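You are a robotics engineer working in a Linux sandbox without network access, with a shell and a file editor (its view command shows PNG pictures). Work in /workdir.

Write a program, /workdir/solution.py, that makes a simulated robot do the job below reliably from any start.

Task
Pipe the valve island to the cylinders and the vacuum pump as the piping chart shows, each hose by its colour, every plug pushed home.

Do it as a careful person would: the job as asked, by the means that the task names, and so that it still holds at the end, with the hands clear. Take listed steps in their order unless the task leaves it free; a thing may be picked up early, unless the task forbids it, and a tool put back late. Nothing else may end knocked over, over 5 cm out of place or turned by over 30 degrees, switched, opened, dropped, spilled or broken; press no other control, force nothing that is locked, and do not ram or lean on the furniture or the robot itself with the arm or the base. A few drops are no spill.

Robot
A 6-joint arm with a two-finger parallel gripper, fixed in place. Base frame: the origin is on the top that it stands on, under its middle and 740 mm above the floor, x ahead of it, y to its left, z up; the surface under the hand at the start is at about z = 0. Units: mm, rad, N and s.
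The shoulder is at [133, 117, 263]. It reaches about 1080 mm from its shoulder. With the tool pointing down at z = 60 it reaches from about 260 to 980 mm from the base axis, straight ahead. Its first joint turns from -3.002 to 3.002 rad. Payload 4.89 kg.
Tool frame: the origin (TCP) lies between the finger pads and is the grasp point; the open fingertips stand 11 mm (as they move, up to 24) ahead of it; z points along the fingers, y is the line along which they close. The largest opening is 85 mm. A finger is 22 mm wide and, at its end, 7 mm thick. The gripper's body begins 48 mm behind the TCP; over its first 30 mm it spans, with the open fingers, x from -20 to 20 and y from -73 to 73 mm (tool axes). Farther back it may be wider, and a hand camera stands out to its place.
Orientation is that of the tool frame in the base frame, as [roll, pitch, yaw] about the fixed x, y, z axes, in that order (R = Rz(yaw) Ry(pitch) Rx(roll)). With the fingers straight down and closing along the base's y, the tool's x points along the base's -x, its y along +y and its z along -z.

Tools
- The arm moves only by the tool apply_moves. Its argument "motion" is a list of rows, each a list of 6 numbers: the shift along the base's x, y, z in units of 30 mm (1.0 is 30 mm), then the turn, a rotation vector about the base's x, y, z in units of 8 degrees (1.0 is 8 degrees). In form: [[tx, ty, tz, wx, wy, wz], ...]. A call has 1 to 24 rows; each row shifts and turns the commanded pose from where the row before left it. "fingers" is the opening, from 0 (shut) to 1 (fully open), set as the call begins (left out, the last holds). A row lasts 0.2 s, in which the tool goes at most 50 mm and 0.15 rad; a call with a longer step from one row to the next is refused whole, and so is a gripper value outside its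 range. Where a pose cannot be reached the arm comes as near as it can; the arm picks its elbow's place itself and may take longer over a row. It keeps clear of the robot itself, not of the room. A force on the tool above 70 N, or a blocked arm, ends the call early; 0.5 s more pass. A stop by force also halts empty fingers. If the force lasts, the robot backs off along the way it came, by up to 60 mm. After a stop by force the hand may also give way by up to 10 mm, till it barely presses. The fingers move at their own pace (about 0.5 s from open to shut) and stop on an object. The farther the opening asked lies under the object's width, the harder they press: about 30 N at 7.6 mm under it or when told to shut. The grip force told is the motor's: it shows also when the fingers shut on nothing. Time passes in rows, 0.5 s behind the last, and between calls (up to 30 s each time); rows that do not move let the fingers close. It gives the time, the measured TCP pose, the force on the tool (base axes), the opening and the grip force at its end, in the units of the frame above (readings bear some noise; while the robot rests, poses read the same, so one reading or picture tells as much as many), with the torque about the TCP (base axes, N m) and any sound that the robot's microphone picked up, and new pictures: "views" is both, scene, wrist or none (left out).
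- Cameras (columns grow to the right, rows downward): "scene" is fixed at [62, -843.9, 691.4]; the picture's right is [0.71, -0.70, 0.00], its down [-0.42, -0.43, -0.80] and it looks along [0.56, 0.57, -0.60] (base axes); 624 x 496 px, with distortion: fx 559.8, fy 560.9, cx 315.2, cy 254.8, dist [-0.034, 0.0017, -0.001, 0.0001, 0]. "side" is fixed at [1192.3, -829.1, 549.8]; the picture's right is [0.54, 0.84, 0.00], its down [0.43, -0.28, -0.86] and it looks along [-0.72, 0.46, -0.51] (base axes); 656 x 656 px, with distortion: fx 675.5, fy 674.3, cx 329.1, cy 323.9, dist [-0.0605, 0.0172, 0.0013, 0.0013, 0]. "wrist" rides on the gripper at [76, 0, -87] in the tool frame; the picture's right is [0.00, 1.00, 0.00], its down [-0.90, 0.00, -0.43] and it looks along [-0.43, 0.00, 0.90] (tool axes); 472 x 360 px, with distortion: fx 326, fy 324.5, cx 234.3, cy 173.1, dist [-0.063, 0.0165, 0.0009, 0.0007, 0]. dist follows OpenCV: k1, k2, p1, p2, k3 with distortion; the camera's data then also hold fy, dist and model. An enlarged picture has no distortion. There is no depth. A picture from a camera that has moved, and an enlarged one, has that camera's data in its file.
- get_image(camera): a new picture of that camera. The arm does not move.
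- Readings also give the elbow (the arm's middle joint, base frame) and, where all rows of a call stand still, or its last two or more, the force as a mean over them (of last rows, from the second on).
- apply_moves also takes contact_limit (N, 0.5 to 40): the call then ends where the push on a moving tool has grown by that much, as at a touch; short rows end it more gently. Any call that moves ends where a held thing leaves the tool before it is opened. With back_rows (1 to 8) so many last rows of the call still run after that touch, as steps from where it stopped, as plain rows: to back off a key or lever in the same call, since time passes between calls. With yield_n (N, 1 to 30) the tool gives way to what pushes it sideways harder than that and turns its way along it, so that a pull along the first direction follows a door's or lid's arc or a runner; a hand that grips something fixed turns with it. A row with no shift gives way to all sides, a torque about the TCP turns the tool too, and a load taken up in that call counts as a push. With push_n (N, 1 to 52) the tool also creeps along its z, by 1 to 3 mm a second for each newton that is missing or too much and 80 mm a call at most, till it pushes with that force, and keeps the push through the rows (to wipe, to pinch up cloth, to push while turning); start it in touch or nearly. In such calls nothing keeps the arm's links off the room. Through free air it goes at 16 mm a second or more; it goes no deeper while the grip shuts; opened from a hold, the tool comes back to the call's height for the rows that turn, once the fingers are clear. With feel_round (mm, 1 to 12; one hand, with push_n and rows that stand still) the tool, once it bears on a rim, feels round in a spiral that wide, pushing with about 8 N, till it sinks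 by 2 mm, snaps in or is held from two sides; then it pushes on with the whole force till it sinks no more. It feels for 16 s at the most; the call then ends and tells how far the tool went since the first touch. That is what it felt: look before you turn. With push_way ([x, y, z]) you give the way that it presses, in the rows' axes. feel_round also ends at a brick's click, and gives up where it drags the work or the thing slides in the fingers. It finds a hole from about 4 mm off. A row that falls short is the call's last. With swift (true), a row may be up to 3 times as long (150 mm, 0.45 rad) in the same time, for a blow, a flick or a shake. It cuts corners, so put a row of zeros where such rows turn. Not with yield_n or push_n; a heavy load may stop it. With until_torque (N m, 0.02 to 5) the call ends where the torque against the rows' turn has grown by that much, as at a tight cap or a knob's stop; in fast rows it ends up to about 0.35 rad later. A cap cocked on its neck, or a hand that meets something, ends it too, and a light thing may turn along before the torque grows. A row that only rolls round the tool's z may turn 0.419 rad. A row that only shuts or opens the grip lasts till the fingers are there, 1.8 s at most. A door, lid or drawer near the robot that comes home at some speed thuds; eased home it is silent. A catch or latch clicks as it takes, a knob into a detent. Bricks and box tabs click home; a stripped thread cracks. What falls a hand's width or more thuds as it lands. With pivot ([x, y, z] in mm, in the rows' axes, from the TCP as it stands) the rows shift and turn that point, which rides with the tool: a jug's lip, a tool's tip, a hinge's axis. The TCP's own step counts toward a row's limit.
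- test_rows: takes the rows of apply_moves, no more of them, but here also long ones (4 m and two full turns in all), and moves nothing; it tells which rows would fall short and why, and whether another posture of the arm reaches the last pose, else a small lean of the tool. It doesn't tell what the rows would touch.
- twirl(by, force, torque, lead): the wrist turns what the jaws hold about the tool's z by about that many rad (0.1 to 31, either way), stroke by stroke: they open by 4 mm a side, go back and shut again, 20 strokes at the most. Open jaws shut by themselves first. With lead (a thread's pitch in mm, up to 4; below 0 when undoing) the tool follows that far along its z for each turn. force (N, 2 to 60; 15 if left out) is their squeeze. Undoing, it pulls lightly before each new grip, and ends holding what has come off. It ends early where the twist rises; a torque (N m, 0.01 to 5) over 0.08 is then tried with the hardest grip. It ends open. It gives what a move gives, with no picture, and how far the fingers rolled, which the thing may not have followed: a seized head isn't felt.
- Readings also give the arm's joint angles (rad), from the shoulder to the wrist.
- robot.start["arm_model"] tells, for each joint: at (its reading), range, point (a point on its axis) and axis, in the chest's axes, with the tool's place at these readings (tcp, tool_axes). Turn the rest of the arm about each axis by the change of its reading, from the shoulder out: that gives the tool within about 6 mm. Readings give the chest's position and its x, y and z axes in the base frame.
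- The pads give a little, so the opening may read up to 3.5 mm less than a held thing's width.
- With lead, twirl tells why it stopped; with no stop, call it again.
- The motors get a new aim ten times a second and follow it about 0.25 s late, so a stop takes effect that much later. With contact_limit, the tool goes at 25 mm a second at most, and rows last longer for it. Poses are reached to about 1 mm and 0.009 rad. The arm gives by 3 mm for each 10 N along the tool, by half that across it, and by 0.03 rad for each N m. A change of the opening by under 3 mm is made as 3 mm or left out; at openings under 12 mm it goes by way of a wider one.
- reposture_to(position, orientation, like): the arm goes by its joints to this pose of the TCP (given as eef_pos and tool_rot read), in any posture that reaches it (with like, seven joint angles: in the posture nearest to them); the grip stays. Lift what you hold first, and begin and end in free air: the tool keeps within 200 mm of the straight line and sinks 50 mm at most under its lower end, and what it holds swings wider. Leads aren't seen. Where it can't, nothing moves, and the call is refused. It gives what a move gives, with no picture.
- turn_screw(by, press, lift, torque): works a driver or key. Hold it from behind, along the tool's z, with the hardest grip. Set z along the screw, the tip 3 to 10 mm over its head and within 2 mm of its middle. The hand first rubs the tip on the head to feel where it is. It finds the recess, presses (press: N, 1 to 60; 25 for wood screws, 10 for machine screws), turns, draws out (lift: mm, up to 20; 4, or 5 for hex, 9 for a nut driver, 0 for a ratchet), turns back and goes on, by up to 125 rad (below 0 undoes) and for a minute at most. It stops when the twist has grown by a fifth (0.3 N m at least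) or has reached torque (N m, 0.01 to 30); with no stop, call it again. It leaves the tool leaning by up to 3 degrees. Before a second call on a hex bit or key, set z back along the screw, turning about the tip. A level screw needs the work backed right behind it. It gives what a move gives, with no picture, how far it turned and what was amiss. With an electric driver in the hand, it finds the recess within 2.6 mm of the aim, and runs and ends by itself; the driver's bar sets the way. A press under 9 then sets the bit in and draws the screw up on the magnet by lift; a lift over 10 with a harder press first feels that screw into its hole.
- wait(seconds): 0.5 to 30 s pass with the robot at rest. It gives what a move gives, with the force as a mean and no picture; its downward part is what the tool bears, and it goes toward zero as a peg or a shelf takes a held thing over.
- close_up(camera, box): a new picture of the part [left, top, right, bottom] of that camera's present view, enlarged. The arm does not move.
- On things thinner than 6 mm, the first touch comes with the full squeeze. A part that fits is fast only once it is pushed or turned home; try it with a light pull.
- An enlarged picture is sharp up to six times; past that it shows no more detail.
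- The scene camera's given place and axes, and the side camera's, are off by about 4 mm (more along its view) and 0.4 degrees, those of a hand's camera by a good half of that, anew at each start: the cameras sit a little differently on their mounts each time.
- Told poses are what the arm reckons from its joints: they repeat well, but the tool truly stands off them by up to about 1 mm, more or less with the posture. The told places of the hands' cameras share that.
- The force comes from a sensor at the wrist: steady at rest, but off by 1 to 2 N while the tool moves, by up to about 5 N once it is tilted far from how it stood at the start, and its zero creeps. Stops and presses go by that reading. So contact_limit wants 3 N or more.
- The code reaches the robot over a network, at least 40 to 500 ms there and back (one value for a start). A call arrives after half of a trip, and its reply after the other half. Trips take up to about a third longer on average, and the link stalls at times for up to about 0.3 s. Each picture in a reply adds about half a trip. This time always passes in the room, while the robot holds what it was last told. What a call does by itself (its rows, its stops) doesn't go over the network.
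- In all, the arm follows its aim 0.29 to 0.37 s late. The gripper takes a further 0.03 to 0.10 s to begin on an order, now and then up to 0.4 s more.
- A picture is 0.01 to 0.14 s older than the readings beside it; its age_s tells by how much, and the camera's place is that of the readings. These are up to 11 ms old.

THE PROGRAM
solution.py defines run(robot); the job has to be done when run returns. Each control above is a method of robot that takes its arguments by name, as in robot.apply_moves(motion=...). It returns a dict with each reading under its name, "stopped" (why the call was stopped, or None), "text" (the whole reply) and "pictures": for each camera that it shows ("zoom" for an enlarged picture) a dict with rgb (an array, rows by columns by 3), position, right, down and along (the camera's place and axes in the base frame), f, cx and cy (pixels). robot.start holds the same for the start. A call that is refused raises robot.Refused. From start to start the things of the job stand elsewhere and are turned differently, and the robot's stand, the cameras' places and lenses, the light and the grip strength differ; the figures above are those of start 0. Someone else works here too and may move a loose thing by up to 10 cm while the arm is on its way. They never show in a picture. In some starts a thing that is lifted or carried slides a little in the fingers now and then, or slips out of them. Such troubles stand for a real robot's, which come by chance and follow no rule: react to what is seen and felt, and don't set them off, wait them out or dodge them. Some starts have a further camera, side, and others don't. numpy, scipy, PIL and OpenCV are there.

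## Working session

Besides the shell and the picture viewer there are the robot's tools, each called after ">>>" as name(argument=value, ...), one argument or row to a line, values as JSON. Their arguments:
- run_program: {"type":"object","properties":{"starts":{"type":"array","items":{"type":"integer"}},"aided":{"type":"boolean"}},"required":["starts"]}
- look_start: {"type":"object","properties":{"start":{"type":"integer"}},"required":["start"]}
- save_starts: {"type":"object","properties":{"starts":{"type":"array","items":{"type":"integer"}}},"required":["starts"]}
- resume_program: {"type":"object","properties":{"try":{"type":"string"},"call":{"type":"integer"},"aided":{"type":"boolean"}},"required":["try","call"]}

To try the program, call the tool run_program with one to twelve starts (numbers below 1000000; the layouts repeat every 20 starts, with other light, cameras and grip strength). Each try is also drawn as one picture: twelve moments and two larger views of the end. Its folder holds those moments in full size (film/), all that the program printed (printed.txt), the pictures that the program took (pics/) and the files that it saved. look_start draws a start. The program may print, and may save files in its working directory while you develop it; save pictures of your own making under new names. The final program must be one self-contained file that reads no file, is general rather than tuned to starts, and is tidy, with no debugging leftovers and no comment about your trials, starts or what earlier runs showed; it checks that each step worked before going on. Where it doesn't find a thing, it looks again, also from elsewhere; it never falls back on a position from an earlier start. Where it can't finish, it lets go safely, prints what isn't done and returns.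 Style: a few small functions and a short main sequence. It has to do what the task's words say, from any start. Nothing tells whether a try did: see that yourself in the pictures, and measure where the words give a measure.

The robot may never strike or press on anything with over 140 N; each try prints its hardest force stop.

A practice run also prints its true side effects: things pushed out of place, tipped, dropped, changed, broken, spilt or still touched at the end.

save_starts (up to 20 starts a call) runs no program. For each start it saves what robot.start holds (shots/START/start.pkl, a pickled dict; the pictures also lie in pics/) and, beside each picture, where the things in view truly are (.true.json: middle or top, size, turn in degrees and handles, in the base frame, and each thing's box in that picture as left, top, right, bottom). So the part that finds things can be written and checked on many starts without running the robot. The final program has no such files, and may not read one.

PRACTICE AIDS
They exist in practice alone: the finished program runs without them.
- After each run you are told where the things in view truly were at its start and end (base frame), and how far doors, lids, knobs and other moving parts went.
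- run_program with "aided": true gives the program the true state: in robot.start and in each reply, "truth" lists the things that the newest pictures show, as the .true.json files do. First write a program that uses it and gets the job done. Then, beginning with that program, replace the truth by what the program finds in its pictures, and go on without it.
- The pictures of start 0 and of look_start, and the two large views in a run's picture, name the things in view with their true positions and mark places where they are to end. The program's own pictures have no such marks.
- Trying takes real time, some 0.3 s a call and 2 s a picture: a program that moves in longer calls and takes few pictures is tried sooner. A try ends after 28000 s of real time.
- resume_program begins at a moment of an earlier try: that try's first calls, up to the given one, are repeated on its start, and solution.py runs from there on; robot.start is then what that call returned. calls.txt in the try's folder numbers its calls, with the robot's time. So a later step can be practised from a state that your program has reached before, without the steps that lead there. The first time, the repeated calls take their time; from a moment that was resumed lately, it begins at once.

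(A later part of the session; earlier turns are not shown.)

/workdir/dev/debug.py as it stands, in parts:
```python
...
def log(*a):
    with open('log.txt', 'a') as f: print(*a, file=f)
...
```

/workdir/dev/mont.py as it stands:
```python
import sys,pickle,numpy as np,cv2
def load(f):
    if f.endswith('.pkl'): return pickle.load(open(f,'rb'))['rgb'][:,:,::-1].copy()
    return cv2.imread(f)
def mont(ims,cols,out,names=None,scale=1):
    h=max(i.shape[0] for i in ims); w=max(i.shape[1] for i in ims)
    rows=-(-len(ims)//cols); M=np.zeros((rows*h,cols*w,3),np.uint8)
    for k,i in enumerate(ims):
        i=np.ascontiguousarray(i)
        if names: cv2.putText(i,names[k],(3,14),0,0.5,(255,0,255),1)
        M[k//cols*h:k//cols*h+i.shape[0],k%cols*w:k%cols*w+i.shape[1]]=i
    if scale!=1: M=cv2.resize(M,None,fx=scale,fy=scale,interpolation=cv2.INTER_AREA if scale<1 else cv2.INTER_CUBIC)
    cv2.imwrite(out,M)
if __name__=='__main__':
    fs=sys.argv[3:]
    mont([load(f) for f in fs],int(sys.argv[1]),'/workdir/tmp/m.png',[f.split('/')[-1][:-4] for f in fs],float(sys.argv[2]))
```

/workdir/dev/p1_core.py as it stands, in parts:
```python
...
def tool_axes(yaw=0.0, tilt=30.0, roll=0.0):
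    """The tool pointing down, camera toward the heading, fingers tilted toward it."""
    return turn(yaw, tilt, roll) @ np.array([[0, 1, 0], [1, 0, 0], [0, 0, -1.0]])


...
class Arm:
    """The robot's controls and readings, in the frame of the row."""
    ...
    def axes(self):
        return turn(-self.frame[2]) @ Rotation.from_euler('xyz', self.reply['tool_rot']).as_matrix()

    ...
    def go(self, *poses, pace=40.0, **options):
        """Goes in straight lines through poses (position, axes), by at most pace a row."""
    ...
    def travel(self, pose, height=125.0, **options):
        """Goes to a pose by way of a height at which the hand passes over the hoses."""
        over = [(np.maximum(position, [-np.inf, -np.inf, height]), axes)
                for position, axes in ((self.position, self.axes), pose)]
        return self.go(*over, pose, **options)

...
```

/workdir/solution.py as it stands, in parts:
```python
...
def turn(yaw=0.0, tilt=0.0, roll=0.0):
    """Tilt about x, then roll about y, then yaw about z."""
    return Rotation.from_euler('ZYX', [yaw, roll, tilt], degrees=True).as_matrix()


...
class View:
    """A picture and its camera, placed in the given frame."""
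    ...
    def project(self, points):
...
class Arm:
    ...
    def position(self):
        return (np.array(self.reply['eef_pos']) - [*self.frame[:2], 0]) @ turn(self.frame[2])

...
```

>>> run_program(
  starts=[0,6,9,10,17,19],
  aided=true,
)

```text
start 0: the program ran to its end; ended at 296 s after 158 calls; force stops 1, the hardest at 71 N; side effects: none; picture: runs/005_start0/film.png
truly, at the start (base frame, mm): blue air hose middle [348.0, -387.0, 4.0]; blue hose plug middle [249.0, -314.0, 9.0], turned 34.0 degrees; blue hose plug middle [316.0, -269.0, 9.0], turned 34.0 degrees; red air hose middle [463.0, -373.0, 4.0]; red hose plug middle [401.0, -267.0, 9.0], turned 11.0 degrees; red hose plug middle [480.0, -252.0, 9.0], turned 11.0 degrees; green air hose middle [583.0, -399.0, 4.0]; green hose plug middle [545.0, -283.0, 9.0], turned -1.0 degrees; green hose plug middle [625.0, -284.0, 9.0], turned -1.0 degrees; yellow air hose middle [766.0, -417.0, 4.0]; yellow hose plug middle [683.0, -329.0, 9.0], turned 21.0 degrees; yellow hose plug middle [758.0, -292.0, 9.0], turned 23.0 degrees; black air hose middle [812.0, -469.0, 7.0]; black hose plug middle [869.0, -371.0, 10.0], turned -46.0 degrees; black hose plug middle [889.0, -380.0, 10.0], turned -25.0 degrees; piping chart middle [445.0, 38.0, 133.0], turned 4.0 degrees
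truly, at the end (base frame, mm): blue air hose middle [305.0, -322.0, 19.0]; blue hose plug middle [280.0, -202.0, 50.0], turned 0.0 degrees; blue hose plug middle [349.0, -214.0, 9.0], turned 0.0 degrees; red air hose middle [422.0, -322.0, 16.0]; red hose plug middle [368.0, -215.0, 9.0], turned 3.0 degrees; red hose plug middle [460.0, -202.0, 50.0], turned 0.0 degrees; green air hose middle [657.0, -317.0, 25.0]; green hose plug middle [595.0, -202.0, 50.0], turned 0.0 degrees; green hose plug middle [730.0, -210.0, 48.0], turned 1.0 degrees; yellow air hose middle [605.0, -323.0, 21.0]; yellow hose plug middle [550.0, -202.0, 50.0], turned 0.0 degrees; yellow hose plug middle [701.0, -223.0, 10.0], turned -24.0 degrees; black air hose middle [757.0, -305.0, 33.0]; black hose plug middle [641.0, -202.0, 50.0], turned 2.0 degrees; black hose plug middle [879.0, -207.0, 50.0], turned -3.0 degrees

start 6: the program ran to its end; ended at 322 s after 159 calls; force stops 0; side effects: none; picture: runs/005_start6/film.png
truly, at the start (base frame, mm): blue air hose middle [-3.0, -490.0, 4.0]; blue hose plug middle [28.0, -371.0, 9.0], turned -34.0 degrees; blue hose plug middle [95.0, -416.0, 9.0], turned -34.0 degrees; red air hose middle [322.0, -533.0, 4.0]; red hose plug middle [245.0, -438.0, 9.0], turned 20.0 degrees; red hose plug middle [320.0, -411.0, 9.0], turned 20.0 degrees; green air hose middle [383.0, -459.0, 4.0]; green hose plug middle [334.0, -338.0, 9.0], turned -12.0 degrees; green hose plug middle [412.0, -354.0, 9.0], turned -12.0 degrees; yellow air hose middle [541.0, -493.0, 4.0]; yellow hose plug middle [539.0, -371.0, 9.0], turned -18.0 degrees; yellow hose plug middle [615.0, -396.0, 9.0], turned -18.0 degrees; black air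 hose middle [741.0, -475.0, 4.0]; black hose plug middle [684.0, -367.0, 9.0], turned 9.0 degrees; black hose plug middle [763.0, -354.0, 9.0], turned 9.0 degrees
truly, at the end (base frame, mm): blue air hose middle [-3.0, -490.0, 4.0]; blue hose plug middle [28.0, -371.0, 9.0], turned -34.0 degrees; blue hose plug middle [95.0, -416.0, 9.0], turned -34.0 degrees; red air hose middle [259.0, -414.0, 27.0]; red hose plug middle [210.0, -302.0, 50.0], turned 0.0 degrees; red hose plug middle [310.0, -302.0, 49.0], turned 0.0 degrees; green air hose middle [534.0, -409.0, 26.0]; green hose plug middle [445.0, -302.0, 50.0], turned 0.0 degrees; green hose plug middle [580.0, -303.0, 49.0], turned 0.0 degrees; yellow air hose middle [522.0, -404.0, 34.0]; yellow hose plug middle [401.0, -302.0, 50.0], turned 1.0 degrees; yellow hose plug middle [649.0, -308.0, 50.0], turned -4.0 degrees; black air hose middle [606.0, -406.0, 35.0]; black hose plug middle [490.0, -302.0, 50.0], turned 1.0 degrees; black hose plug middle [729.0, -307.0, 50.0], turned -4.0 degrees; piping chart middle [520.0, -40.0, 133.0], turned 3.0 degrees

start 9: the program ran to its end; ended at 313 s after 163 calls; force stops 0; side effects: none; picture: runs/005_start9/film.png
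truly, at the start (base frame, mm): blue air hose middle [341.0, -486.0, 4.0]; blue hose plug middle [270.0, -386.0, 9.0], turned 16.0 degrees; blue hose plug middle [347.0, -364.0, 9.0], turned 16.0 degrees; red air hose middle [568.0, -440.0, 4.0]; red hose plug middle [533.0, -325.0, 9.0], turned -2.0 degrees; red hose plug middle [613.0, -325.0, 9.0], turned -3.0 degrees; green air hose middle [587.0, -438.0, 6.0]; green hose plug middle [591.0, -317.0, 9.0], turned -20.0 degrees; green hose plug middle [650.0, -337.0, 9.0], turned -13.0 degrees; yellow air hose middle [762.0, -463.0, 4.0]; yellow hose plug middle [742.0, -346.0, 9.0], turned -11.0 degrees; yellow hose plug middle [821.0, -352.0, 9.0], turned -12.0 degrees; black air hose middle [868.0, -488.0, 4.0]; black hose plug middle [869.0, -362.0, 9.0], turned -17.0 degrees; black hose plug middle [941.0, -394.0, 9.0], turned -18.0 degrees; piping chart middle [461.0, 0.0, 133.0], turned 3.0 degrees
truly, at the end (base frame, mm): blue air hose middle [356.0, -372.0, 19.0]; blue hose plug middle [330.0, -252.0, 50.0], turned 0.0 degrees; blue hose plug middle [405.0, -265.0, 9.0], turned -3.0 degrees; red air hose middle [469.0, -393.0, 4.0]; red hose plug middle [424.0, -265.0, 10.0], turned -3.0 degrees; red hose plug middle [595.0, -317.0, 9.0], turned -44.0 degrees; green air hose middle [530.0, -403.0, 6.0]; green hose plug middle [589.0, -296.0, 9.0], turned -47.0 degrees; green hose plug middle [640.0, -351.0, 10.0], turned -47.0 degrees; yellow air hose middle [725.0, -350.0, 32.0]; yellow hose plug middle [601.0, -252.0, 50.0], turned 2.0 degrees; yellow hose plug middle [849.0, -252.0, 50.0], turned -2.0 degrees; black air hose middle [754.0, -372.0, 17.0]; black hose plug middle [690.0, -252.0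, 50.0], turned 1.0 degrees; black hose plug middle [870.0, -280.0, 10.0], turned -33.0 degrees

start 10: the program ran to its end; ended at 306 s after 170 calls; force stops 0; side effects: none; picture: runs/005_start10/film.png
truly, at the start (base frame, mm): blue air hose middle [341.0, -399.0, 6.0]; blue hose plug middle [311.0, -275.0, 9.0], turned -4.0 degrees; blue hose plug middle [408.0, -295.0, 10.0], turned -13.0 degrees; red air hose middle [399.0, -297.0, 4.0]; red hose plug middle [357.0, -183.0, 9.0], turned 1.0 degrees; red hose plug middle [436.0, -181.0, 9.0], turned 2.0 degrees; green air hose middle [587.0, -354.0, 4.0]; green hose plug middle [547.0, -238.0, 9.0], turned 0.0 degrees; green hose plug middle [627.0, -238.0, 9.0], turned 0.0 degrees; yellow air hose middle [704.0, -425.0, 4.0]; yellow hose plug middle [649.0, -313.0, 10.0], turned 9.0 degrees; yellow hose plug middle [735.0, -306.0, 10.0], turned 4.0 degrees; black air hose middle [800.0, -317.0, 4.0]; black hose plug middle [828.0, -199.0, 9.0], turned -32.0 degrees; black hose plug middle [897.0, -239.0, 9.0], turned -33.0 degrees; piping chart middle [602.0, 99.0, 133.0], turned -4.0 degrees
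truly, at the end (base frame, mm): blue air hose middle [369.0, -271.0, 34.0]; blue hose plug middle [280.0, -152.0, 50.0], turned 1.0 degrees; blue hose plug middle [499.0, -184.0, 12.0], turned -33.0 degrees; red air hose middle [406.0, -264.0, 26.0]; red hose plug middle [360.0, -152.0, 50.0], turned 0.0 degrees; red hose plug middle [460.0, -152.0, 50.0], turned 0.0 degrees; green air hose middle [639.0, -274.0, 17.0]; green hose plug middle [594.0, -158.0, 49.0], turned -2.0 degrees; green hose plug middle [709.0, -165.0, 11.0], turned -13.0 degrees; yellow air hose middle [606.0, -276.0, 20.0]; yellow hose plug middle [550.0, -152.0, 50.0], turned 0.0 degrees; yellow hose plug middle [723.0, -190.0, 10.0], turned -36.0 degrees; black air hose middle [757.0, -255.0, 31.0]; black hose plug middle [640.0, -152.0, 50.0], turned 1.0 degrees; black hose plug middle [879.0, -157.0, 50.0], turned -3.0 degrees; piping chart middle [602.0, 99.0, 133.0], turned -4.0 degrees

start 17: the program ran to its end; ended at 275 s after 156 calls; force stops 0; side effects: none; picture: runs/005_start17/film.png
truly, at the start (base frame, mm): blue air hose middle [316.0, -542.0, 6.0]; blue hose plug middle [280.0, -427.0, 9.0], turned -2.0 degrees; blue hose plug middle [354.0, -425.0, 10.0], turned -1.0 degrees; red air hose middle [369.0, -457.0, 4.0]; red hose plug middle [322.0, -344.0, 9.0], turned 3.0 degrees; red hose plug middle [402.0, -340.0, 9.0], turned 4.0 degrees; green air hose middle [525.0, -511.0, 6.0]; green hose plug middle [449.0, -424.0, 10.0], turned 21.0 degrees; green hose plug middle [496.0, -393.0, 10.0], turned 31.0 degrees; yellow air hose middle [558.0, -573.0, 4.0]; yellow hose plug middle [505.0, -463.0, 9.0], turned 6.0 degrees; yellow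 hose plug middle [584.0, -453.0, 9.0], turned 7.0 degrees; black air hose middle [886.0, -519.0, 4.0]; black hose plug middle [807.0, -425.0, 9.0], turned 21.0 degrees; black hose plug middle [881.0, -396.0, 9.0], turned 21.0 degrees
truly, at the end (base frame, mm): blue air hose middle [338.0, -408.0, 34.0]; blue hose plug middle [230.0, -302.0, 50.0], turned 1.0 degrees; blue hose plug middle [453.0, -308.0, 50.0], turned -4.0 degrees; red air hose middle [359.0, -414.0, 27.0]; red hose plug middle [310.0, -302.0, 50.0], turned 0.0 degrees; red hose plug middle [410.0, -302.0, 50.0], turned 0.0 degrees; green air hose middle [640.0, -423.0, 7.0]; green hose plug middle [543.0, -360.0, 10.0], turned 40.0 degrees; green hose plug middle [559.0, -343.0, 10.0], turned 63.0 degrees; yellow air hose middle [625.0, -398.0, 27.0]; yellow hose plug middle [501.0, -302.0, 50.0], turned 2.0 degrees; yellow hose plug middle [750.0, -302.0, 50.0], turned -1.0 degrees; black air hose middle [707.0, -405.0, 32.0]; black hose plug middle [590.0, -302.0, 50.0], turned 1.0 degrees; black hose plug middle [829.0, -307.0, 50.0], turned -3.0 degrees

start 19: the program ran to its end; ended at 304 s after 155 calls; force stops 0; side effects: none; picture: runs/005_start19/film.png
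truly, at the start (base frame, mm): blue air hose middle [276.0, -469.0, 4.0]; blue hose plug middle [248.0, -350.0, 9.0], turned -6.0 degrees; blue hose plug middle [328.0, -358.0, 9.0], turned -6.0 degrees; red air hose middle [451.0, -499.0, 4.0]; red hose plug middle [380.0, -399.0, 9.0], turned 16.0 degrees; red hose plug middle [457.0, -376.0, 9.0], turned 16.0 degrees; green air hose middle [610.0, -497.0, 6.0]; green hose plug middle [558.0, -383.0, 9.0], turned 7.0 degrees; green hose plug middle [641.0, -381.0, 9.0], turned 6.0 degrees; yellow air hose middle [695.0, -525.0, 6.0]; yellow hose plug middle [703.0, -408.0, 10.0], turned -25.0 degrees; yellow hose plug middle [778.0, -429.0, 10.0], turned -24.0 degrees; black air hose middle [918.0, -489.0, 4.0]; black hose plug middle [926.0, -367.0, 9.0], turned -23.0 degrees; black hose plug middle [1000.0, -398.0, 9.0], turned -23.0 degrees
truly, at the end (base frame, mm): blue air hose middle [442.0, -405.0, 34.0]; blue hose plug middle [330.0, -302.0, 50.0], turned 1.0 degrees; blue hose plug middle [555.0, -302.0, 50.0], turned -1.0 degrees; red air hose middle [460.0, -414.0, 26.0]; red hose plug middle [410.0, -302.0, 49.0], turned 1.0 degrees; red hose plug middle [510.0, -302.0, 50.0], turned 0.0 degrees; green air hose middle [712.0, -413.0, 28.0]; green hose plug middle [645.0, -302.0, 50.0], turned 0.0 degrees; green hose plug middle [780.0, -302.0, 50.0], turned 0.0 degrees; yellow air hose middle [729.0, -403.0, 32.0]; yellow hose plug middle [602.0, -308.0, 51.0], turned 6.0 degrees; yellow hose plug middle [850.0, -302.0, 50.0], turned -1.0 degrees; black air hose middle [807.0, -406.0, 36.0]; black hose plug middle [690.0, -302.0, 50.0], turned 1.0 degrees; black hose plug middle [928.0, -307.0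, 50.0], turned -4.0 degrees; piping chart middle [609.0, -40.0, 133.0], turned -6.0 degrees
```

```bash
cd /workdir/runs; for d in 005_*; do echo $d $(grep -h 'frame' $d/log.txt | tail -1); grep -E '^(==|ring|depth)|snap' $d/log.txt | sed 's/.*snap.*/SNAP/; s/roll 0//; s/  */ /g; s/\[ /[/; s/ 50. \]/]/' | tr '\n' ' ' | sed 's/== /\n/g' | head -14 | tail -13 | cut -c1-110 > /tmp/$d.txt; done; cat /tmp/005_start0.txt; echo; cat /tmp/005_start19.txt; echo; sed -n '/== yellow 3/,/== yellow D/p' 005_start19/log.txt | cut -c1-110;  sed -n '/== black E/,$p' 005_start19/log.txt | cut -c1-110 | tail -22
```

```text
005_start0 frame [549.27, -189.27, 0.08] mount [-0.26, -0.85, 3.38, 0.19, 0.09, 0.07]
005_start10 frame [551.94, -140.96, 0.08] mount [2.66, -0.46, 4.28, 0.21, 0.02, -0.11]
005_start17 frame [500.79, -290.25, 0.06] mount [1.09, 0.11, 2.37, 0.23, -0.1, 0.14]
005_start19 frame [600.66, -290.94, 0.07] mount [-0.57, -1.94, -3.23, 0.1, -0.0, 0.22]
005_start6 frame [400.46, -291.09, 0.18] mount [-3.27, 1.88, 1.88, 0.14, 0.04, 0.16]
005_start9 frame [598.85, -241.11, -0.07] mount [0.11, 1.82, 2.98, 0.15, 0.07, 0.03]

red B ring [-189.9 0.3]  depth [0.7 -5.4 -0.4] SNAP depth [0.7 1.2 0.4] 
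red 1 ring [-90. 0. 50.]  depth [0.9 -5.7 -0.3] SNAP depth [0.8 0.6 0.4] 
green 4 ring [44.9 -0.1]  depth [0.4 -5.7 0.1] SNAP depth [0.6 0.2 0.8] 
green C ring [179.9 -0.3]  depth [0.3 -6.8 0.3] SNAP depth [0.2 -0.9 0.6] 
blue A ring [-269.7 0.7]  depth [0.4 -5.7 -0.2] SNAP depth [0.7 0.8 0.6] 
blue 2 
blue 2 
yellow 3 ring [-0.2 0.]  depth [0.3 -6.3 -0. ] SNAP depth [0.3 -0.2 1. ] 
yellow D ring [249.9 0.]  
yellow D 
black 5 ring [89.7 -0.1]  depth [0.3 -6. 0.1] SNAP depth [0.5 0.8 0.7] 
black E ring [329.8 -0.9] roll -10 depth [0.2 -6.1 -0.2] SNAP depth [0.1 -0.1 0.2] 


red B ring [-189.9 0.1]  depth [-0.5 -5. -0.2] SNAP depth [-0.6 1.7 0.4] 
red 1 ring [-90. -0.2]  depth [-0.5 -5.3 -0.1] SNAP depth [-0.5 1.4 0.3] 
green 4 ring [45.1 -0.]  depth [-0.8 -5.4 0.1] SNAP depth [-1. 1.4 0.8] 
green C ring [180. -0.2]  depth [-1.1 -5.7 -0.6] SNAP depth [-1. 0.9 0.1] 
blue A ring [-269.9 0.2]  depth [-1.1 -4.5 -0. ] SNAP depth [-1. 1.6 -0.2] 
blue 2 ring [-45. -0.1]  depth [-0.4 -5.1 -0.3] SNAP depth [-0.8 2.1 0.8] 
yellow 3 ring [-0.2 -0.1]  depth [0.2 -4.7 0. ] depth [-0. -3.7 1.3] 
yellow D ring [249.8 -0.6] roll -10 depth [-0.8 -5.2 -0.3] SNAP depth [-1.2 1.3 0.4] 
black 5 ring [90.1 -0.3]  depth [-0.7 -4.9 0.1] SNAP depth [-0.8 1.6 0.3] 
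black E ring [330.2 -0.8] roll -30 depth [-1. -5.3 -0.3] SNAP depth [-1.5 1.6 0.6] 

== yellow 3
  #91 run/look_at 179.7 [ 137.7 -210.2  215.4] F [-1.0, 1.8, -0.1] w 85.1  
  #92 run/look_at 182.6 [ 223.1 -140.4   97.6] F [-0.5, 1.0, 0.2] w 85.1  
[(array([ 258.7, -131. ,   11. ]), -76.0, 84), (array([ 260.2, -159.9,   10. ]), -52.0, 90)]
tilt 30 roll 0
  #93 run/run 184.6 [ 248.1 -133.9   49.3] F [-1.3, 0.8, 0.5] w 28.3  
  #94 run/run 186.5 [ 247.8 -134.8   34.5] F [-0.8, 1.0, 0.5] w 28.1 stopped in row 2: the force on the tool c
  #95 run/fingers 187.9 [ 247.7 -134.8   34.5] F [-0.6, 0.6, -0.1] w 18.9  
  #96 run/run 192.4 [  0.4 -81.4  90.5] F [-0.3, 1.3, 0.2] w 18.9  
ring [-0.2 -0.1 50. ] roll 0
  #98 run/run 194.5 [ -0.1 -45.3  75.5] F [-0.3, 0.7, 0.6] w 18.9  
  #99 run/run 196.2 [  0.2 -30.7  75.6] F [-1.1, -5.3, 0.9] w 18.9  
depth [ 0.2 -4.7  0. ]
  #100 run/run 198.5 [ -0.  -29.7  76.9] F [-1.1, 0.1, 0.9] w 18.9 stopped in row 8: the force on the tool cha
depth [-0.  -3.7  1.3]
  #101 run/run 199.7 [ -0.  -29.8  76.8] F [-0.5, 1.2, 1.0] w 18.9  
  #102 run/fingers 201.2 [ -0.  -29.8  76.8] F [-0.5, 1.2, 0.6] w 27.6  
  #103 run/run 202.6 [ -0.5 -51.1 116.7] F [-0.2, 1.7, 0.5] w 27.6  
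  #104 run/look_at 204.3 [  0.4 -66.3 136. ] F [-0.3, 1.6, 0.5] w 85.1  
== yellow D
  #137 run/fingers 272.5 [ 270.9 -123.1   26.9] F [-1.1, 1.3, 0.8] w 18.9  
  #138 run/run 276.6 [321.5 -81.   80.2] F [-1.2, 2.2, 0.3] w 18.9  
ring [330.2  -0.8  50. ] roll -30
  #140 run/run 278.7 [320.8 -45.4  65.6] F [-1.4, 1.8, 0.4] w 18.9  
  #141 run/run 280.4 [320.  -31.5  65.2] F [-2.0, -2.5, 0.4] w 18.9  
depth [-1.  -5.3 -0.3]
  #142 run/run 283.2 [319.5 -24.6  66.1] F [-1.1, 0.2, -0.3] w 18.9 stopped in row 10: the force on the tool c
depth [-1.5  1.6  0.6]
  #143 run/run 284.5 [319.5 -24.6  66.1] F [-1.0, 0.4, -0.1] w 18.9  
  #144 run/run 285.8 [319.5 -24.6  66. ] F [-0.6, 4.3, 0.6] w 18.9  
  #145 run/run 287.1 [319.7 -24.8  65.8] F [-2.9, 9.4, 1.4] w 18.9  
  #146 run/run 288.3 [319.9 -26.1  65.8] F [-2.9, 10.5, 1.9] w 18.9  
  #147 run/run 289.5 [319.7 -28.3  65.5] F [-1.9, 11.3, 1.7] w 18.9  
  #148 run/run 290.8 [319.4 -35.3  66.1] F [-0.2, 0.4, 0.2] w 18.9  pop
  #149 run/run 292.1 [319.  -36.4  65.8] F [-1.4, 2.7, -0.3] w 18.9  
  #150 run/run 293.3 [318.7 -37.8  65.8] F [-1.3, 2.1, -0.1] w 18.9  
  #151 run/run 294.6 [319.  -40.4  65.6] F [-1.0, 2.6, 0.1] w 18.9  
  #152 run/run 297.4 [319.2 -30.   66.5] F [2.7, -10.9, -2.4] w 18.9  
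  #153 run/fingers 299.3 [319.1 -30.2  66.5] F [-0.9, 1.5, 0.5] w 27.6  
  #154 run/run 300.8 [299.  -45.5 100.2] F [-0.7, 2.2, 0.0] w 27.6  
  #155 run/look_at 303.8 [304.9 -55.8 136.2] F [-0.5, 1.9, 0.2] w 85.1  
cpu 2.3287158
```

```bash
cd /workdir
cat > dev/data.py <<'EOF'
import sys,glob,pickle,numpy as np,cv2
sys.path.insert(0,'/workdir'); sys.path.insert(0,'/workdir/dev')
from mont import mont
def load(f,S):
    d=pickle.load(open(f,'rb')); d['pic']['rgb']=cv2.imdecode(d['pic']['rgb'],1); d['view']=S.View(d['pic'],d['frame'],d['mount']); d['f']=f
    d['name']=f.split('/')[-2].split('start')[1]+':'+f.split('/')[-1][1:4]
    fr=d['frame']; d['p']=(np.array(d['reply']['eef_pos'])-[*fr[:2],0])@S.turn(fr[2]); d['R']=S.turn(-fr[2])@S.Rotation.from_euler('xyz',d['reply']['tool_rot']).as_matrix()
    T=d['truth'] or []; T=T['things'] if isinstance(T,dict) else T
    d['plugs']=[(t['name'].split()[0],(np.array(t['centre'])-[*fr[:2],0])@S.turn(fr[2]),t['yaw'],t['tilt']) for t in T if 'plug' in t['name']]
    return d
def bgr(d): return np.ascontiguousarray(d['pic']['rgb'][:,:,::-1])
EOF
python3 - <<'EOF'
import sys; sys.path.insert(0,'/workdir/dev')
from data import *
import solution as S
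ims=[];names=[]
for s in (0,6,9,10,17,19):
    ds=[load(f,S) for f in sorted(glob.glob(f'runs/005_start{s}/v*wrist.pkl'))]
    sv=[d for d in ds if d['view'].position[2]>300 and d['who'][0]=='run']
    for d in (ds[4],sv[3],sv[7],sv[-1]): ims.append(bgr(d)); names.append(d['name'])
mont(ims,4,'tmp/m.png',names,0.85)
ims=[];names=[]
for f in sorted(glob.glob('runs/005*/v*zoom.pkl')):
    d=load(f,S); i=bgr(d); ims.append(i); names.append(d['name'])
print(i.shape,d['pic']['f'])
mont(ims,19,'tmp/m2.png',names,0.5)
EOF
```

```text
(357, 472, 3) 669.2
```

View /workdir/tmp/m.png

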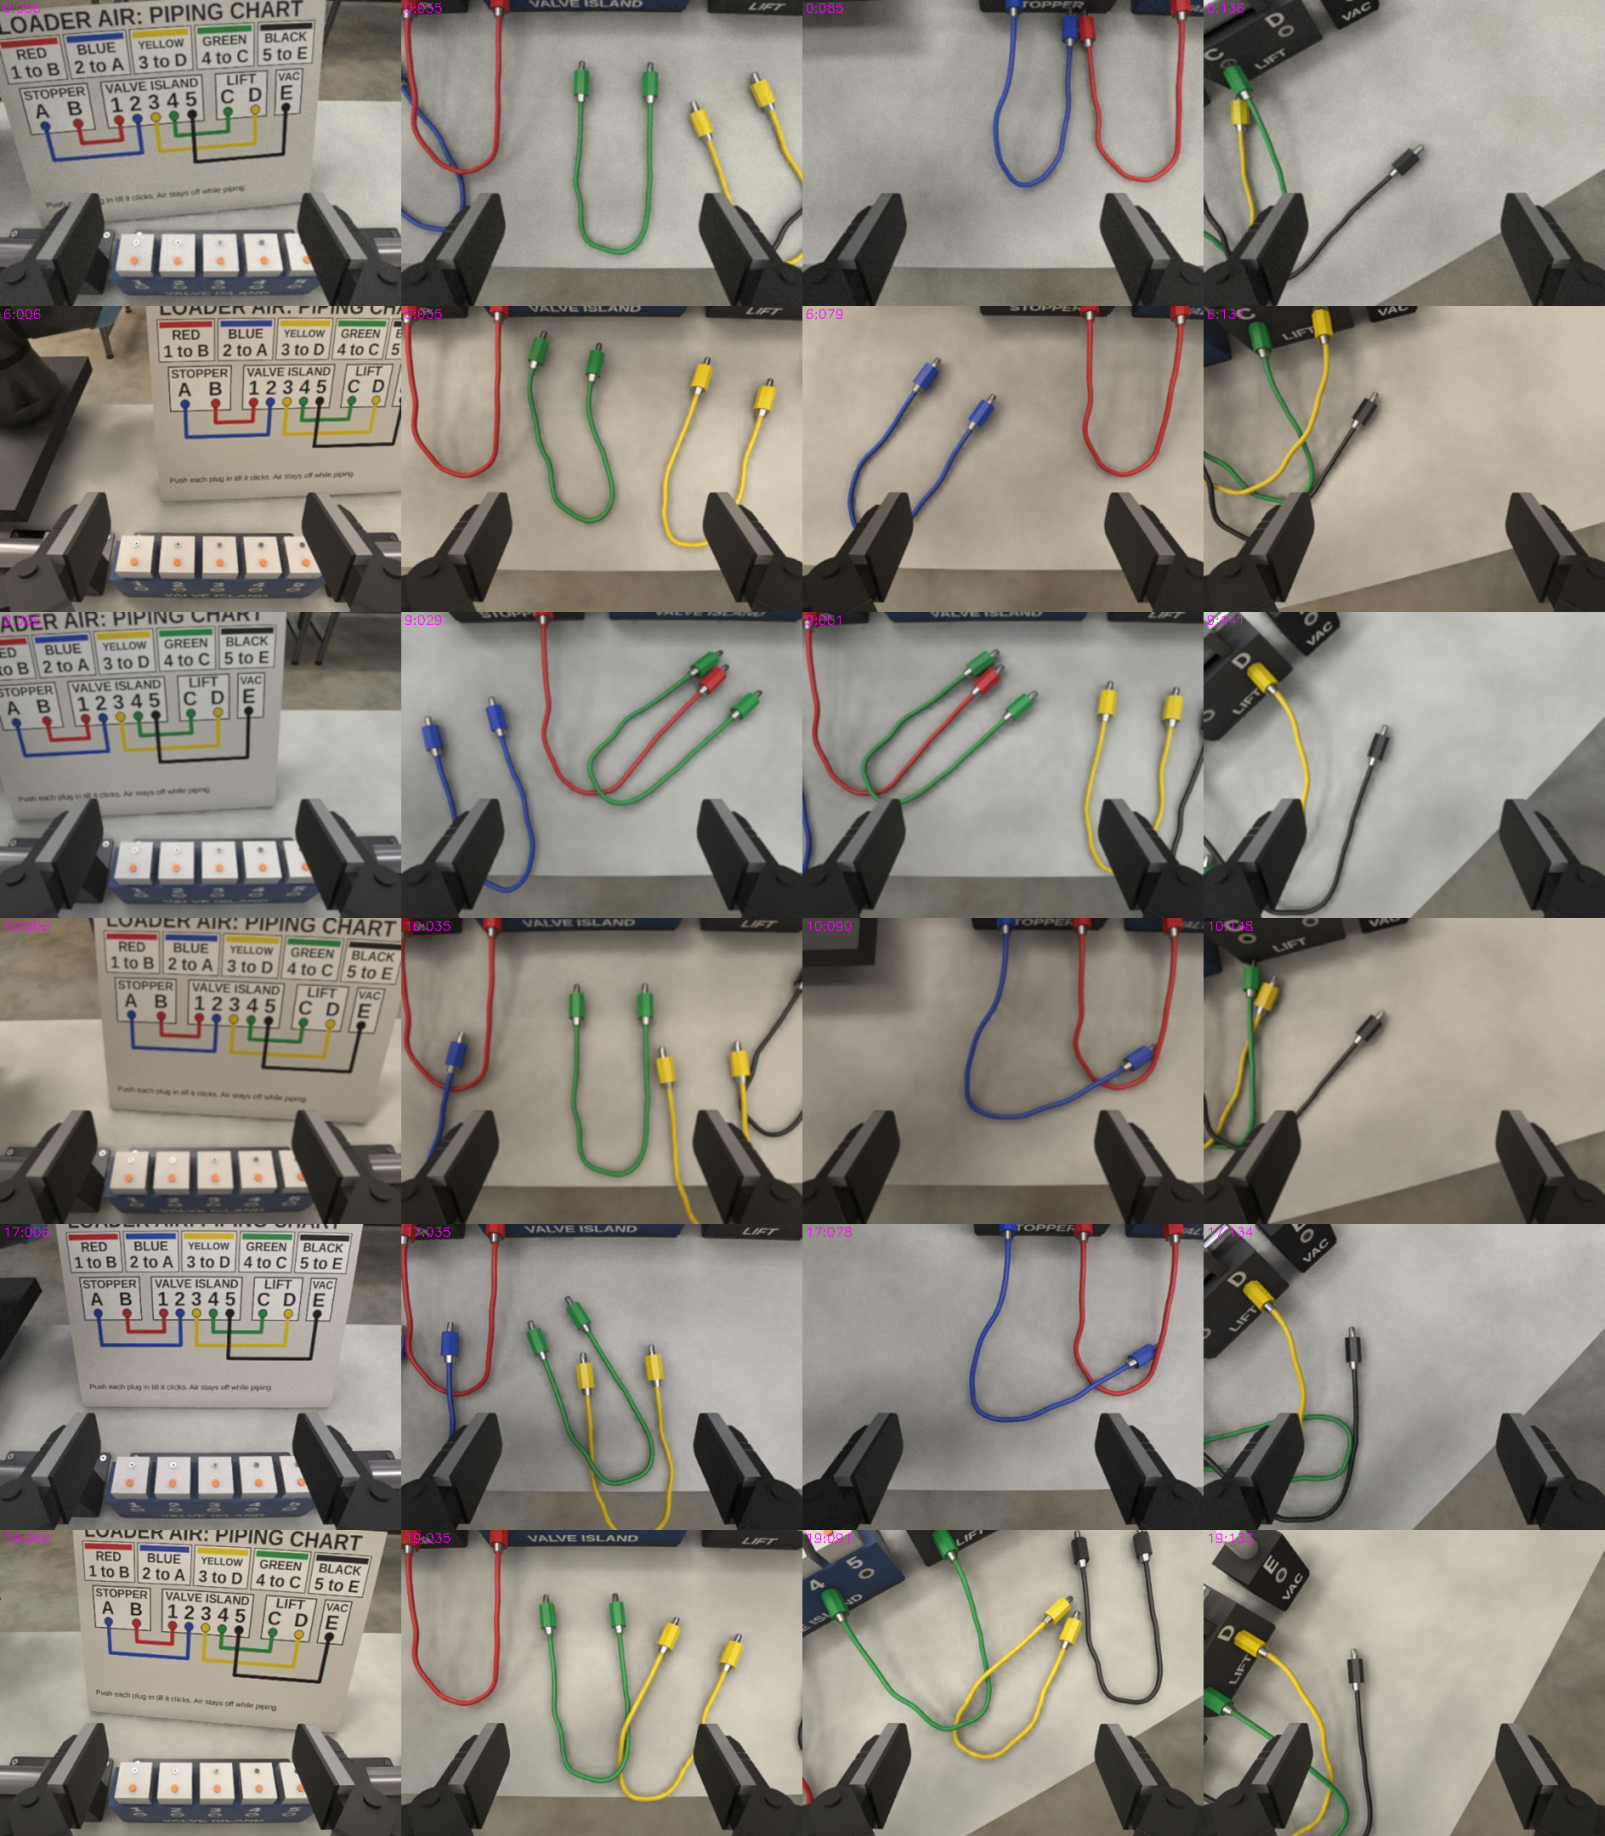

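View /workdir/tmp/m2.png

```text
read_image /workdir/tmp/m2.png failed: ret.returncode=1, ret.stderr=b'convert: the picture is 4484x536 pixels; each side may be at most 4096\n'
```

```bash
cd /workdir && python3 - <<'EOF'
import sys; sys.path.insert(0,'/workdir/dev')
from data import *
import solution as S
ims=[];names=[]
for f in sorted(glob.glob('runs/005*/v*zoom.pkl')):
    d=load(f,S); i=bgr(d)[:,140:330]; ims.append(i); names.append(d['name'])
mont(ims,14,'tmp/m2.png',names,0.6)
EOF
cd runs; grep -h -B1 -A1 -E 'left|slip|leav' 005*/log.txt | cut -c1-150 | head -20; sed -n '/== blue A/,/== blue 2/p' 005_start6/log.txt | head -12 | cut -c1-150; grep -B3 -A3 'force on the tool [^c]' 005_start0/log.txt | cut -c1-150; grep -c pop 005*/log.txt
```

```text
  #80 run/run 155.7 [-196.1  -46.2   56.6] F [5.3, -3.7, 6.5] w 32.5 stopped in row 1: the force on the tool changed by as much as was aske 
  #81 run/fingers 157.8 [-196.   -52.7   64.2] F [-0.2, 0.4, 15.3] w 0.0 stopped in row 2: the held thing left the tool; the commanded pose is  pop
  #83 run/fingers 160.4 [-195.7  -53.4   64. ] F [0.5, 0.9, 0.4] w 28.1  
--
  #53 run/fingers 98.2 [ 50.7 -37.5  27. ] F [-2.7, 1.6, 1.8] w 18.9  
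  #54 run/run 99.7 [ 66.8 -42.9 125.1] F [-1.0, 2.2, 0.7] w 0.0 stopped in row 5: the held thing left the tool; the commanded pose is  
ring None roll 0
== blue A
  #63 run/look_at 139.3 [-278.7 -216.2  216.3] F [0.3, 0.0, 0.3] w 85.0  
  #64 run/look_at 141.3 [-346.  -155.   163.7] F [-1.1, -0.5, 0.9] w 85.0  
[(array([-374.1,  -80.8,    9. ]), -34.0, 90), (array([-307.3, -126. ,    9. ]), -34.0, 90)]
tilt 30 roll 0
  #65 run/run 143.3 [-346.7 -154.4  162.6] F [-0.6, -1.2, 0.5] w 27.6  
  #66 run/run 144.5 [-346.6 -154.4  162.7] F [-0.7, -1.0, 0.8] w 27.6  
  #67 run/fingers 146.1 [-346.6 -154.4  162.7] F [-0.8, -1.0, 0.8] w 0.0  
  #69 run/fingers 148.3 [-346.6 -154.4  162.7] F [-0.9, -0.8, 0.9] w 28.0  
  #70 run/run 149.7 [-346.7 -154.4  192.8] F [-0.8, -1.1, 0.3] w 28.0  
== blue A
  #71 run/look_at 152.3 [-278.8 -216.5  215.3] F [-0.3, -0.4, -0.1] w 85.0  
  #109 run/run 208.6 [172.3 -39.9  49.5] F [0.9, 0.9, 2.5] w 28.3  
  #110 run/run 210.6 [172.4 -39.9  27. ] F [0.9, 0.7, 2.7] w 28.3  
  #111 run/fingers 212.0 [172.7 -40.9  27.2] F [1.8, -1.6, 3.0] w 18.7  
  #112 run/run 213.6 [168.4 -44.4  74.8] F [-2.6, -5.2, 8.3] w 6.8 stopped in row 5: the force on the tool passed its limit at 71 N (the  
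ring [249.9   0.   50. ] roll 0
== yellow D
  #114 run/look_at 216.6 [ 158.6 -215.6  209.7] F [1.1, 1.2, -0.1] w 84.8  
005_start0/log.txt:3
005_start10/log.txt:2
005_start17/log.txt:2
005_start19/log.txt:1
005_start6/log.txt:1
005_start9/log.txt:2
```

View /workdir/tmp/m2.png

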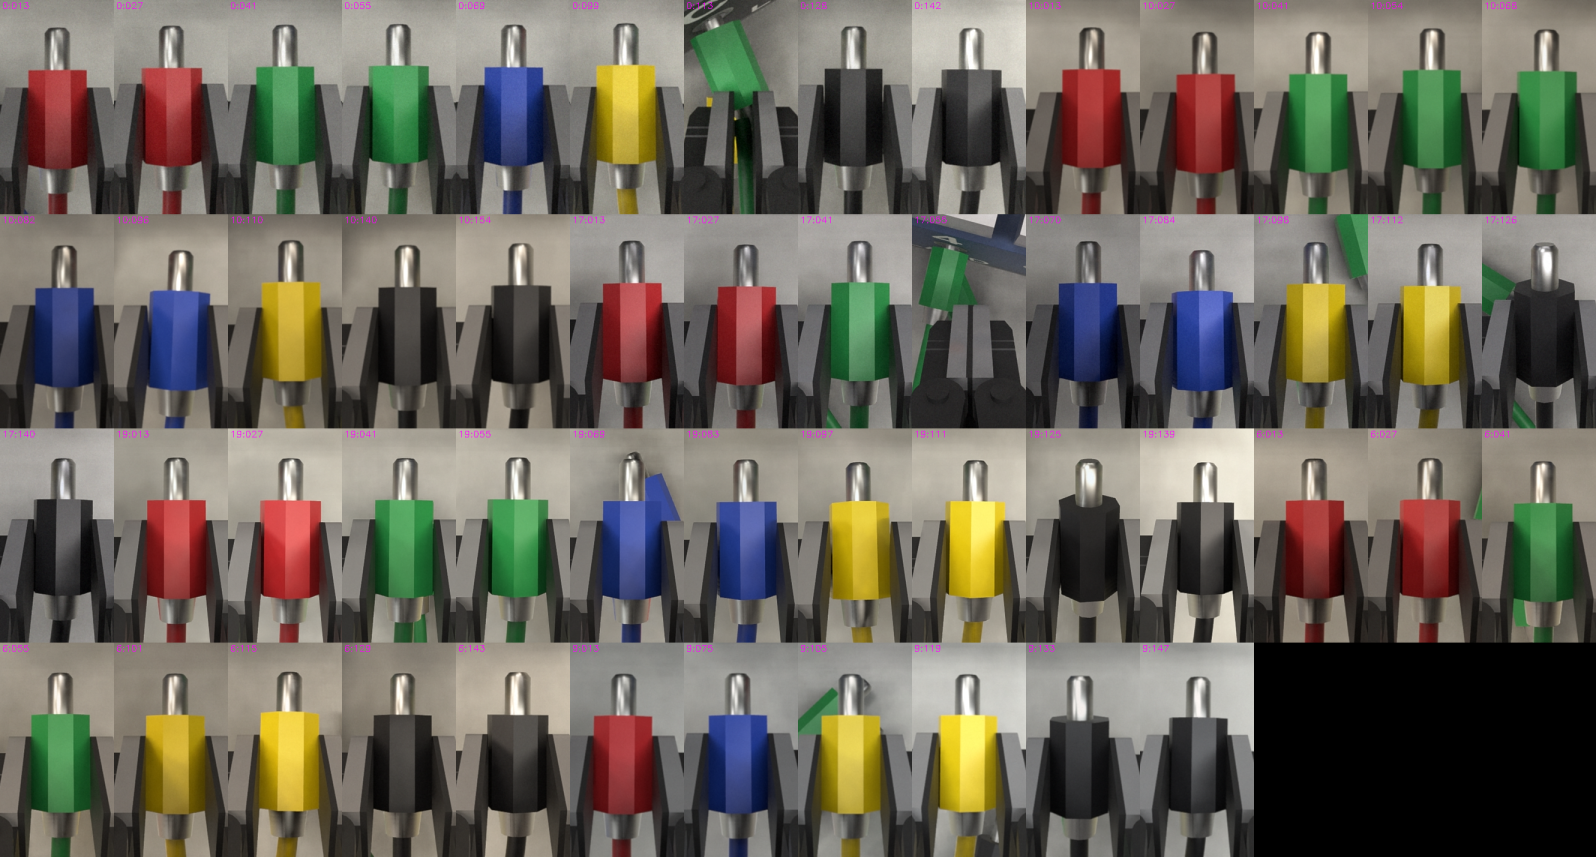

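```bash
cd /workdir && cat > dev/probe.py <<'EOF'

def test(arm, pose):
    shift = pose[0] - arm.position
    twist = Rotation.from_matrix(pose[1] @ arm.axes.T).as_rotvec(degrees=True)
    return arm.robot.test_rows(motion=[list(np.append(shift / 30, twist / 8))])

def j1(p, R):
    w = np.array(p) - 242 * R[:, 2] - [60, 0, 263]
    return round(np.arctan2(w[1], w[0]) - np.arcsin(134 / np.hypot(*w[:2])), 2)

def run(robot):
    arm = Arm(robot)
    arm.travel(([150, -450, 200], tool_axes()), height=300)
    first = True
    for p in ([20, -381, 27], [20, -381, 150], [-50, -381, 27], [-70, -480, 27], [100, -250, 27], [180, -200, 27], [200, -240, 27], [280, -170, 27]):
        out = []
        for o in ((-34, 30, 0), (-34, 15, 0), (-34, 0, 0), (-34, 15, 10), (0, 30, 0), (30, 30, 0)):
            r = test(arm, (p, tool_axes(*o)))
            if first: log({k: v for k, v in r.items() if k != 'truth'}); first = False
            out.append((float(j1(p, tool_axes(*o))), r['text'][:14]))
        log(p, out)
    log(r)
    arm.go(([20, -381, 100], tool_axes(-34, 30, 0)), views='both'); log(arm.reply['text'])
    robot.get_image(camera='side')
EOF
cat dev/p1_core.py dev/p2_row.py dev/probe.py dev/debug.py > solution.py
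```

```text
(no output)
```

>>> run_program(
  starts=[6],
)

```text
start 6: the program ran to its end; ended at 24 s after 51 calls; force stops 0; side effects: none; picture: runs/006_start6/film.png
truly, at the start (base frame, mm): blue air hose middle [-3.0, -490.0, 4.0]; blue hose plug middle [28.0, -371.0, 9.0], turned -34.0 degrees; blue hose plug middle [95.0, -416.0, 9.0], turned -34.0 degrees; red air hose middle [322.0, -533.0, 4.0]; red hose plug middle [245.0, -438.0, 9.0], turned 20.0 degrees; red hose plug middle [320.0, -411.0, 9.0], turned 20.0 degrees; green air hose middle [383.0, -459.0, 4.0]; green hose plug middle [334.0, -338.0, 9.0], turned -12.0 degrees; green hose plug middle [412.0, -354.0, 9.0], turned -12.0 degrees; yellow air hose middle [541.0, -493.0, 4.0]; yellow hose plug middle [539.0, -371.0, 9.0], turned -18.0 degrees; yellow hose plug middle [615.0, -396.0, 9.0], turned -18.0 degrees; black air hose middle [741.0, -475.0, 4.0]; black hose plug middle [684.0, -367.0, 9.0], turned 9.0 degrees; black hose plug middle [763.0, -354.0, 9.0], turned 9.0 degrees
truly, at the end (base frame, mm): blue air hose middle [-3.0, -490.0, 4.0]; blue hose plug middle [28.0, -371.0, 9.0], turned -34.0 degrees; blue hose plug middle [95.0, -416.0, 9.0], turned -34.0 degrees; red air hose middle [322.0, -533.0, 4.0]; red hose plug middle [245.0, -438.0, 9.0], turned 20.0 degrees; red hose plug middle [320.0, -411.0, 9.0], turned 20.0 degrees; green air hose middle [383.0, -459.0, 4.0]; green hose plug middle [334.0, -338.0, 9.0], turned -12.0 degrees; green hose plug middle [412.0, -354.0, 9.0], turned -12.0 degrees; yellow air hose middle [541.0, -493.0, 4.0]; yellow hose plug middle [539.0, -371.0, 9.0], turned -18.0 degrees; yellow hose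 plug middle [615.0, -396.0, 9.0], turned -18.0 degrees; black air hose middle [741.0, -475.0, 4.0]; black hose plug middle [684.0, -367.0, 9.0], turned 9.0 degrees; black hose plug middle [763.0, -354.0, 9.0], turned 9.0 degrees
```

```bash
cd /workdir/runs; cd $(ls -t | head -1); cat log.txt | cut -c1-600; cd /workdir; python3 - <<'EOF'
import sys; sys.path.insert(0,'/workdir/dev')
from data import *
import solution as S
ims=[bgr(load(f,S)) for f in sorted(glob.glob('runs/006*/v*scene.pkl'))]
# wire-frame check of block heights
def box(v,im,lo,hi):
    P=np.array(list(S.product(*zip(lo,hi))),float); uv=v.project(P)
    for i in range(8):
        for b in (1,2,4):
            if i&b==0: cv2.line(im,tuple(int(x) for x in uv[i]),tuple(int(x) for x in uv[i|b]),(0,255,255),1)
for n in ('004_start1/handside0','003_start1/scz'):
    p=pickle.load(open(f'runs/{n}.pkl','rb')); v=S.View(p,(550,-190,0)); im=p['rgb'][:,:,::-1].copy()
    box(v,im,(300,0,0),(360,45,85)); box(v,im,(320,12,85),(340,32,110)); box(v,im,(145,0,0),(285,45,85)); box(v,im,(150,5,85),(245,40,115)); box(v,im,(-120,0,0),(120,45,85)); box(v,im,(72,3,85),(108,40,107))
    ims.append(im)
mont(ims,3,'tmp/m.png',None,0.8)
EOF
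```

```text
  #1 run/run 4.5 [ 150.2 -450.4  199.1] F [0.0, -0.6, 1.0] w 85.0  
{'stopped': None, 'text': "would fall short: row 1 (row 1: the arm would meet the robot's body; short by 88.0 mm and 0.227 rad; no clear posture reaches the last pose from here; it does with the tool turned by [0.122, 0.192, 0.122] rad about the base axes)", 'would fall short': "row 1 (row 1: the arm would meet the robot's body; short by 88.0 mm and 0.227 rad; no clear posture reaches the last pose from here; it does with the tool turned by [0.122, 0.192, 0.122] rad about the base axes)", 'pictures': {}}
[20, -381, 27] [(-2.07, 'would fall sho'), (-2.05, 'would fall sho'), (-2.03, 'would fall sho'), (-1.96, 'would fall sho'), (-1.92, 'every row is i'), (-1.81, 'every row is i')]
[20, -381, 150] [(-2.07, 'would fall sho'), (-2.05, 'would fall sho'), (-2.03, 'would fall sho'), (-1.96, 'every row is i'), (-1.92, 'every row is i'), (-1.81, 'every row is i')]
[-50, -381, 27] [(-2.19, 'would fall sho'), (-2.19, 'would fall sho'), (-2.2, 'would fall sho'), (-2.1, 'would fall sho'), (-2.05, 'would fall sho'), (-1.95, 'would fall sho')]
[-70, -480, 27] [(-2.12, 'would fall sho'), (-2.11, 'would fall sho'), (-2.11, 'would fall sho'), (-2.04, 'would fall sho'), (-2.0, 'every row is i'), (-1.92, 'every row is i')]
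[100, -250, 27] [(-2.04, 'would fall sho'), (-2.01, 'would fall sho'), (-1.97, 'would fall sho'), (-1.87, 'would fall sho'), (-1.83, 'every row is i'), (-1.67, 'every row is i')]
[180, -200, 27] [(-1.85, 'would fall sho'), (-1.77, 'would fall sho'), (-1.64, 'would fall sho'), (-1.63, 'would fall sho'), (-1.61, 'would fall sho'), (-1.42, 'every row is i')]
[200, -240, 27] [(-1.76, 'would fall sho'), (-1.67, 'would fall sho'), (-1.55, 'would fall sho'), (-1.56, 'would fall sho'), (-1.55, 'every row is i'), (-1.39, 'every row is i')]
[280, -170, 27] [(-1.5, 'every row is i'), (-1.36, 'every row is i'), (-1.16, 'would fall sho'), (-1.26, 'every row is i'), (-1.3, 'every row is i'), (-1.12, 'every row is i')]
{'stopped': None, 'text': 'every row is in reach', 'every row is in reach': '', 'pictures': {}}
  #50 run/run 22.6 [  65.  -404.9  134.4] F [-0.7, -0.8, 0.6] w 85.0  
time: 22.6
eef_pos: [65.0, -404.9, 134.4]
tool_rot: [-3.14, -0.52, 1.178]
contact_force: [-0.7, -0.8, 0.6]
wrist_torque: [0.02, -0.01, -0.06]
width: 85.0
grasp_force: 0.1
joint angles: [-1.911, 0.316, 0.0, 2.025, 1.82, 1.546, 0.045]
elbow: [21.9, -126.9, 666.9]
out of reach, approached as far as the arm can: row 4 (row 4: the arm would meet the robot's body; short by 25.0 mm and 0.087 rad)
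joints allow a turn about the tool's z of: [2.967, -2.967]
chest position: [-0.0, 0.2, 262.9]
chest axes: [[1.0, -0.0001, 0.0], [0.0001, 1.0, 0.0], [0.0, 0.0, 1.0]]
cpu 0.16954005
```

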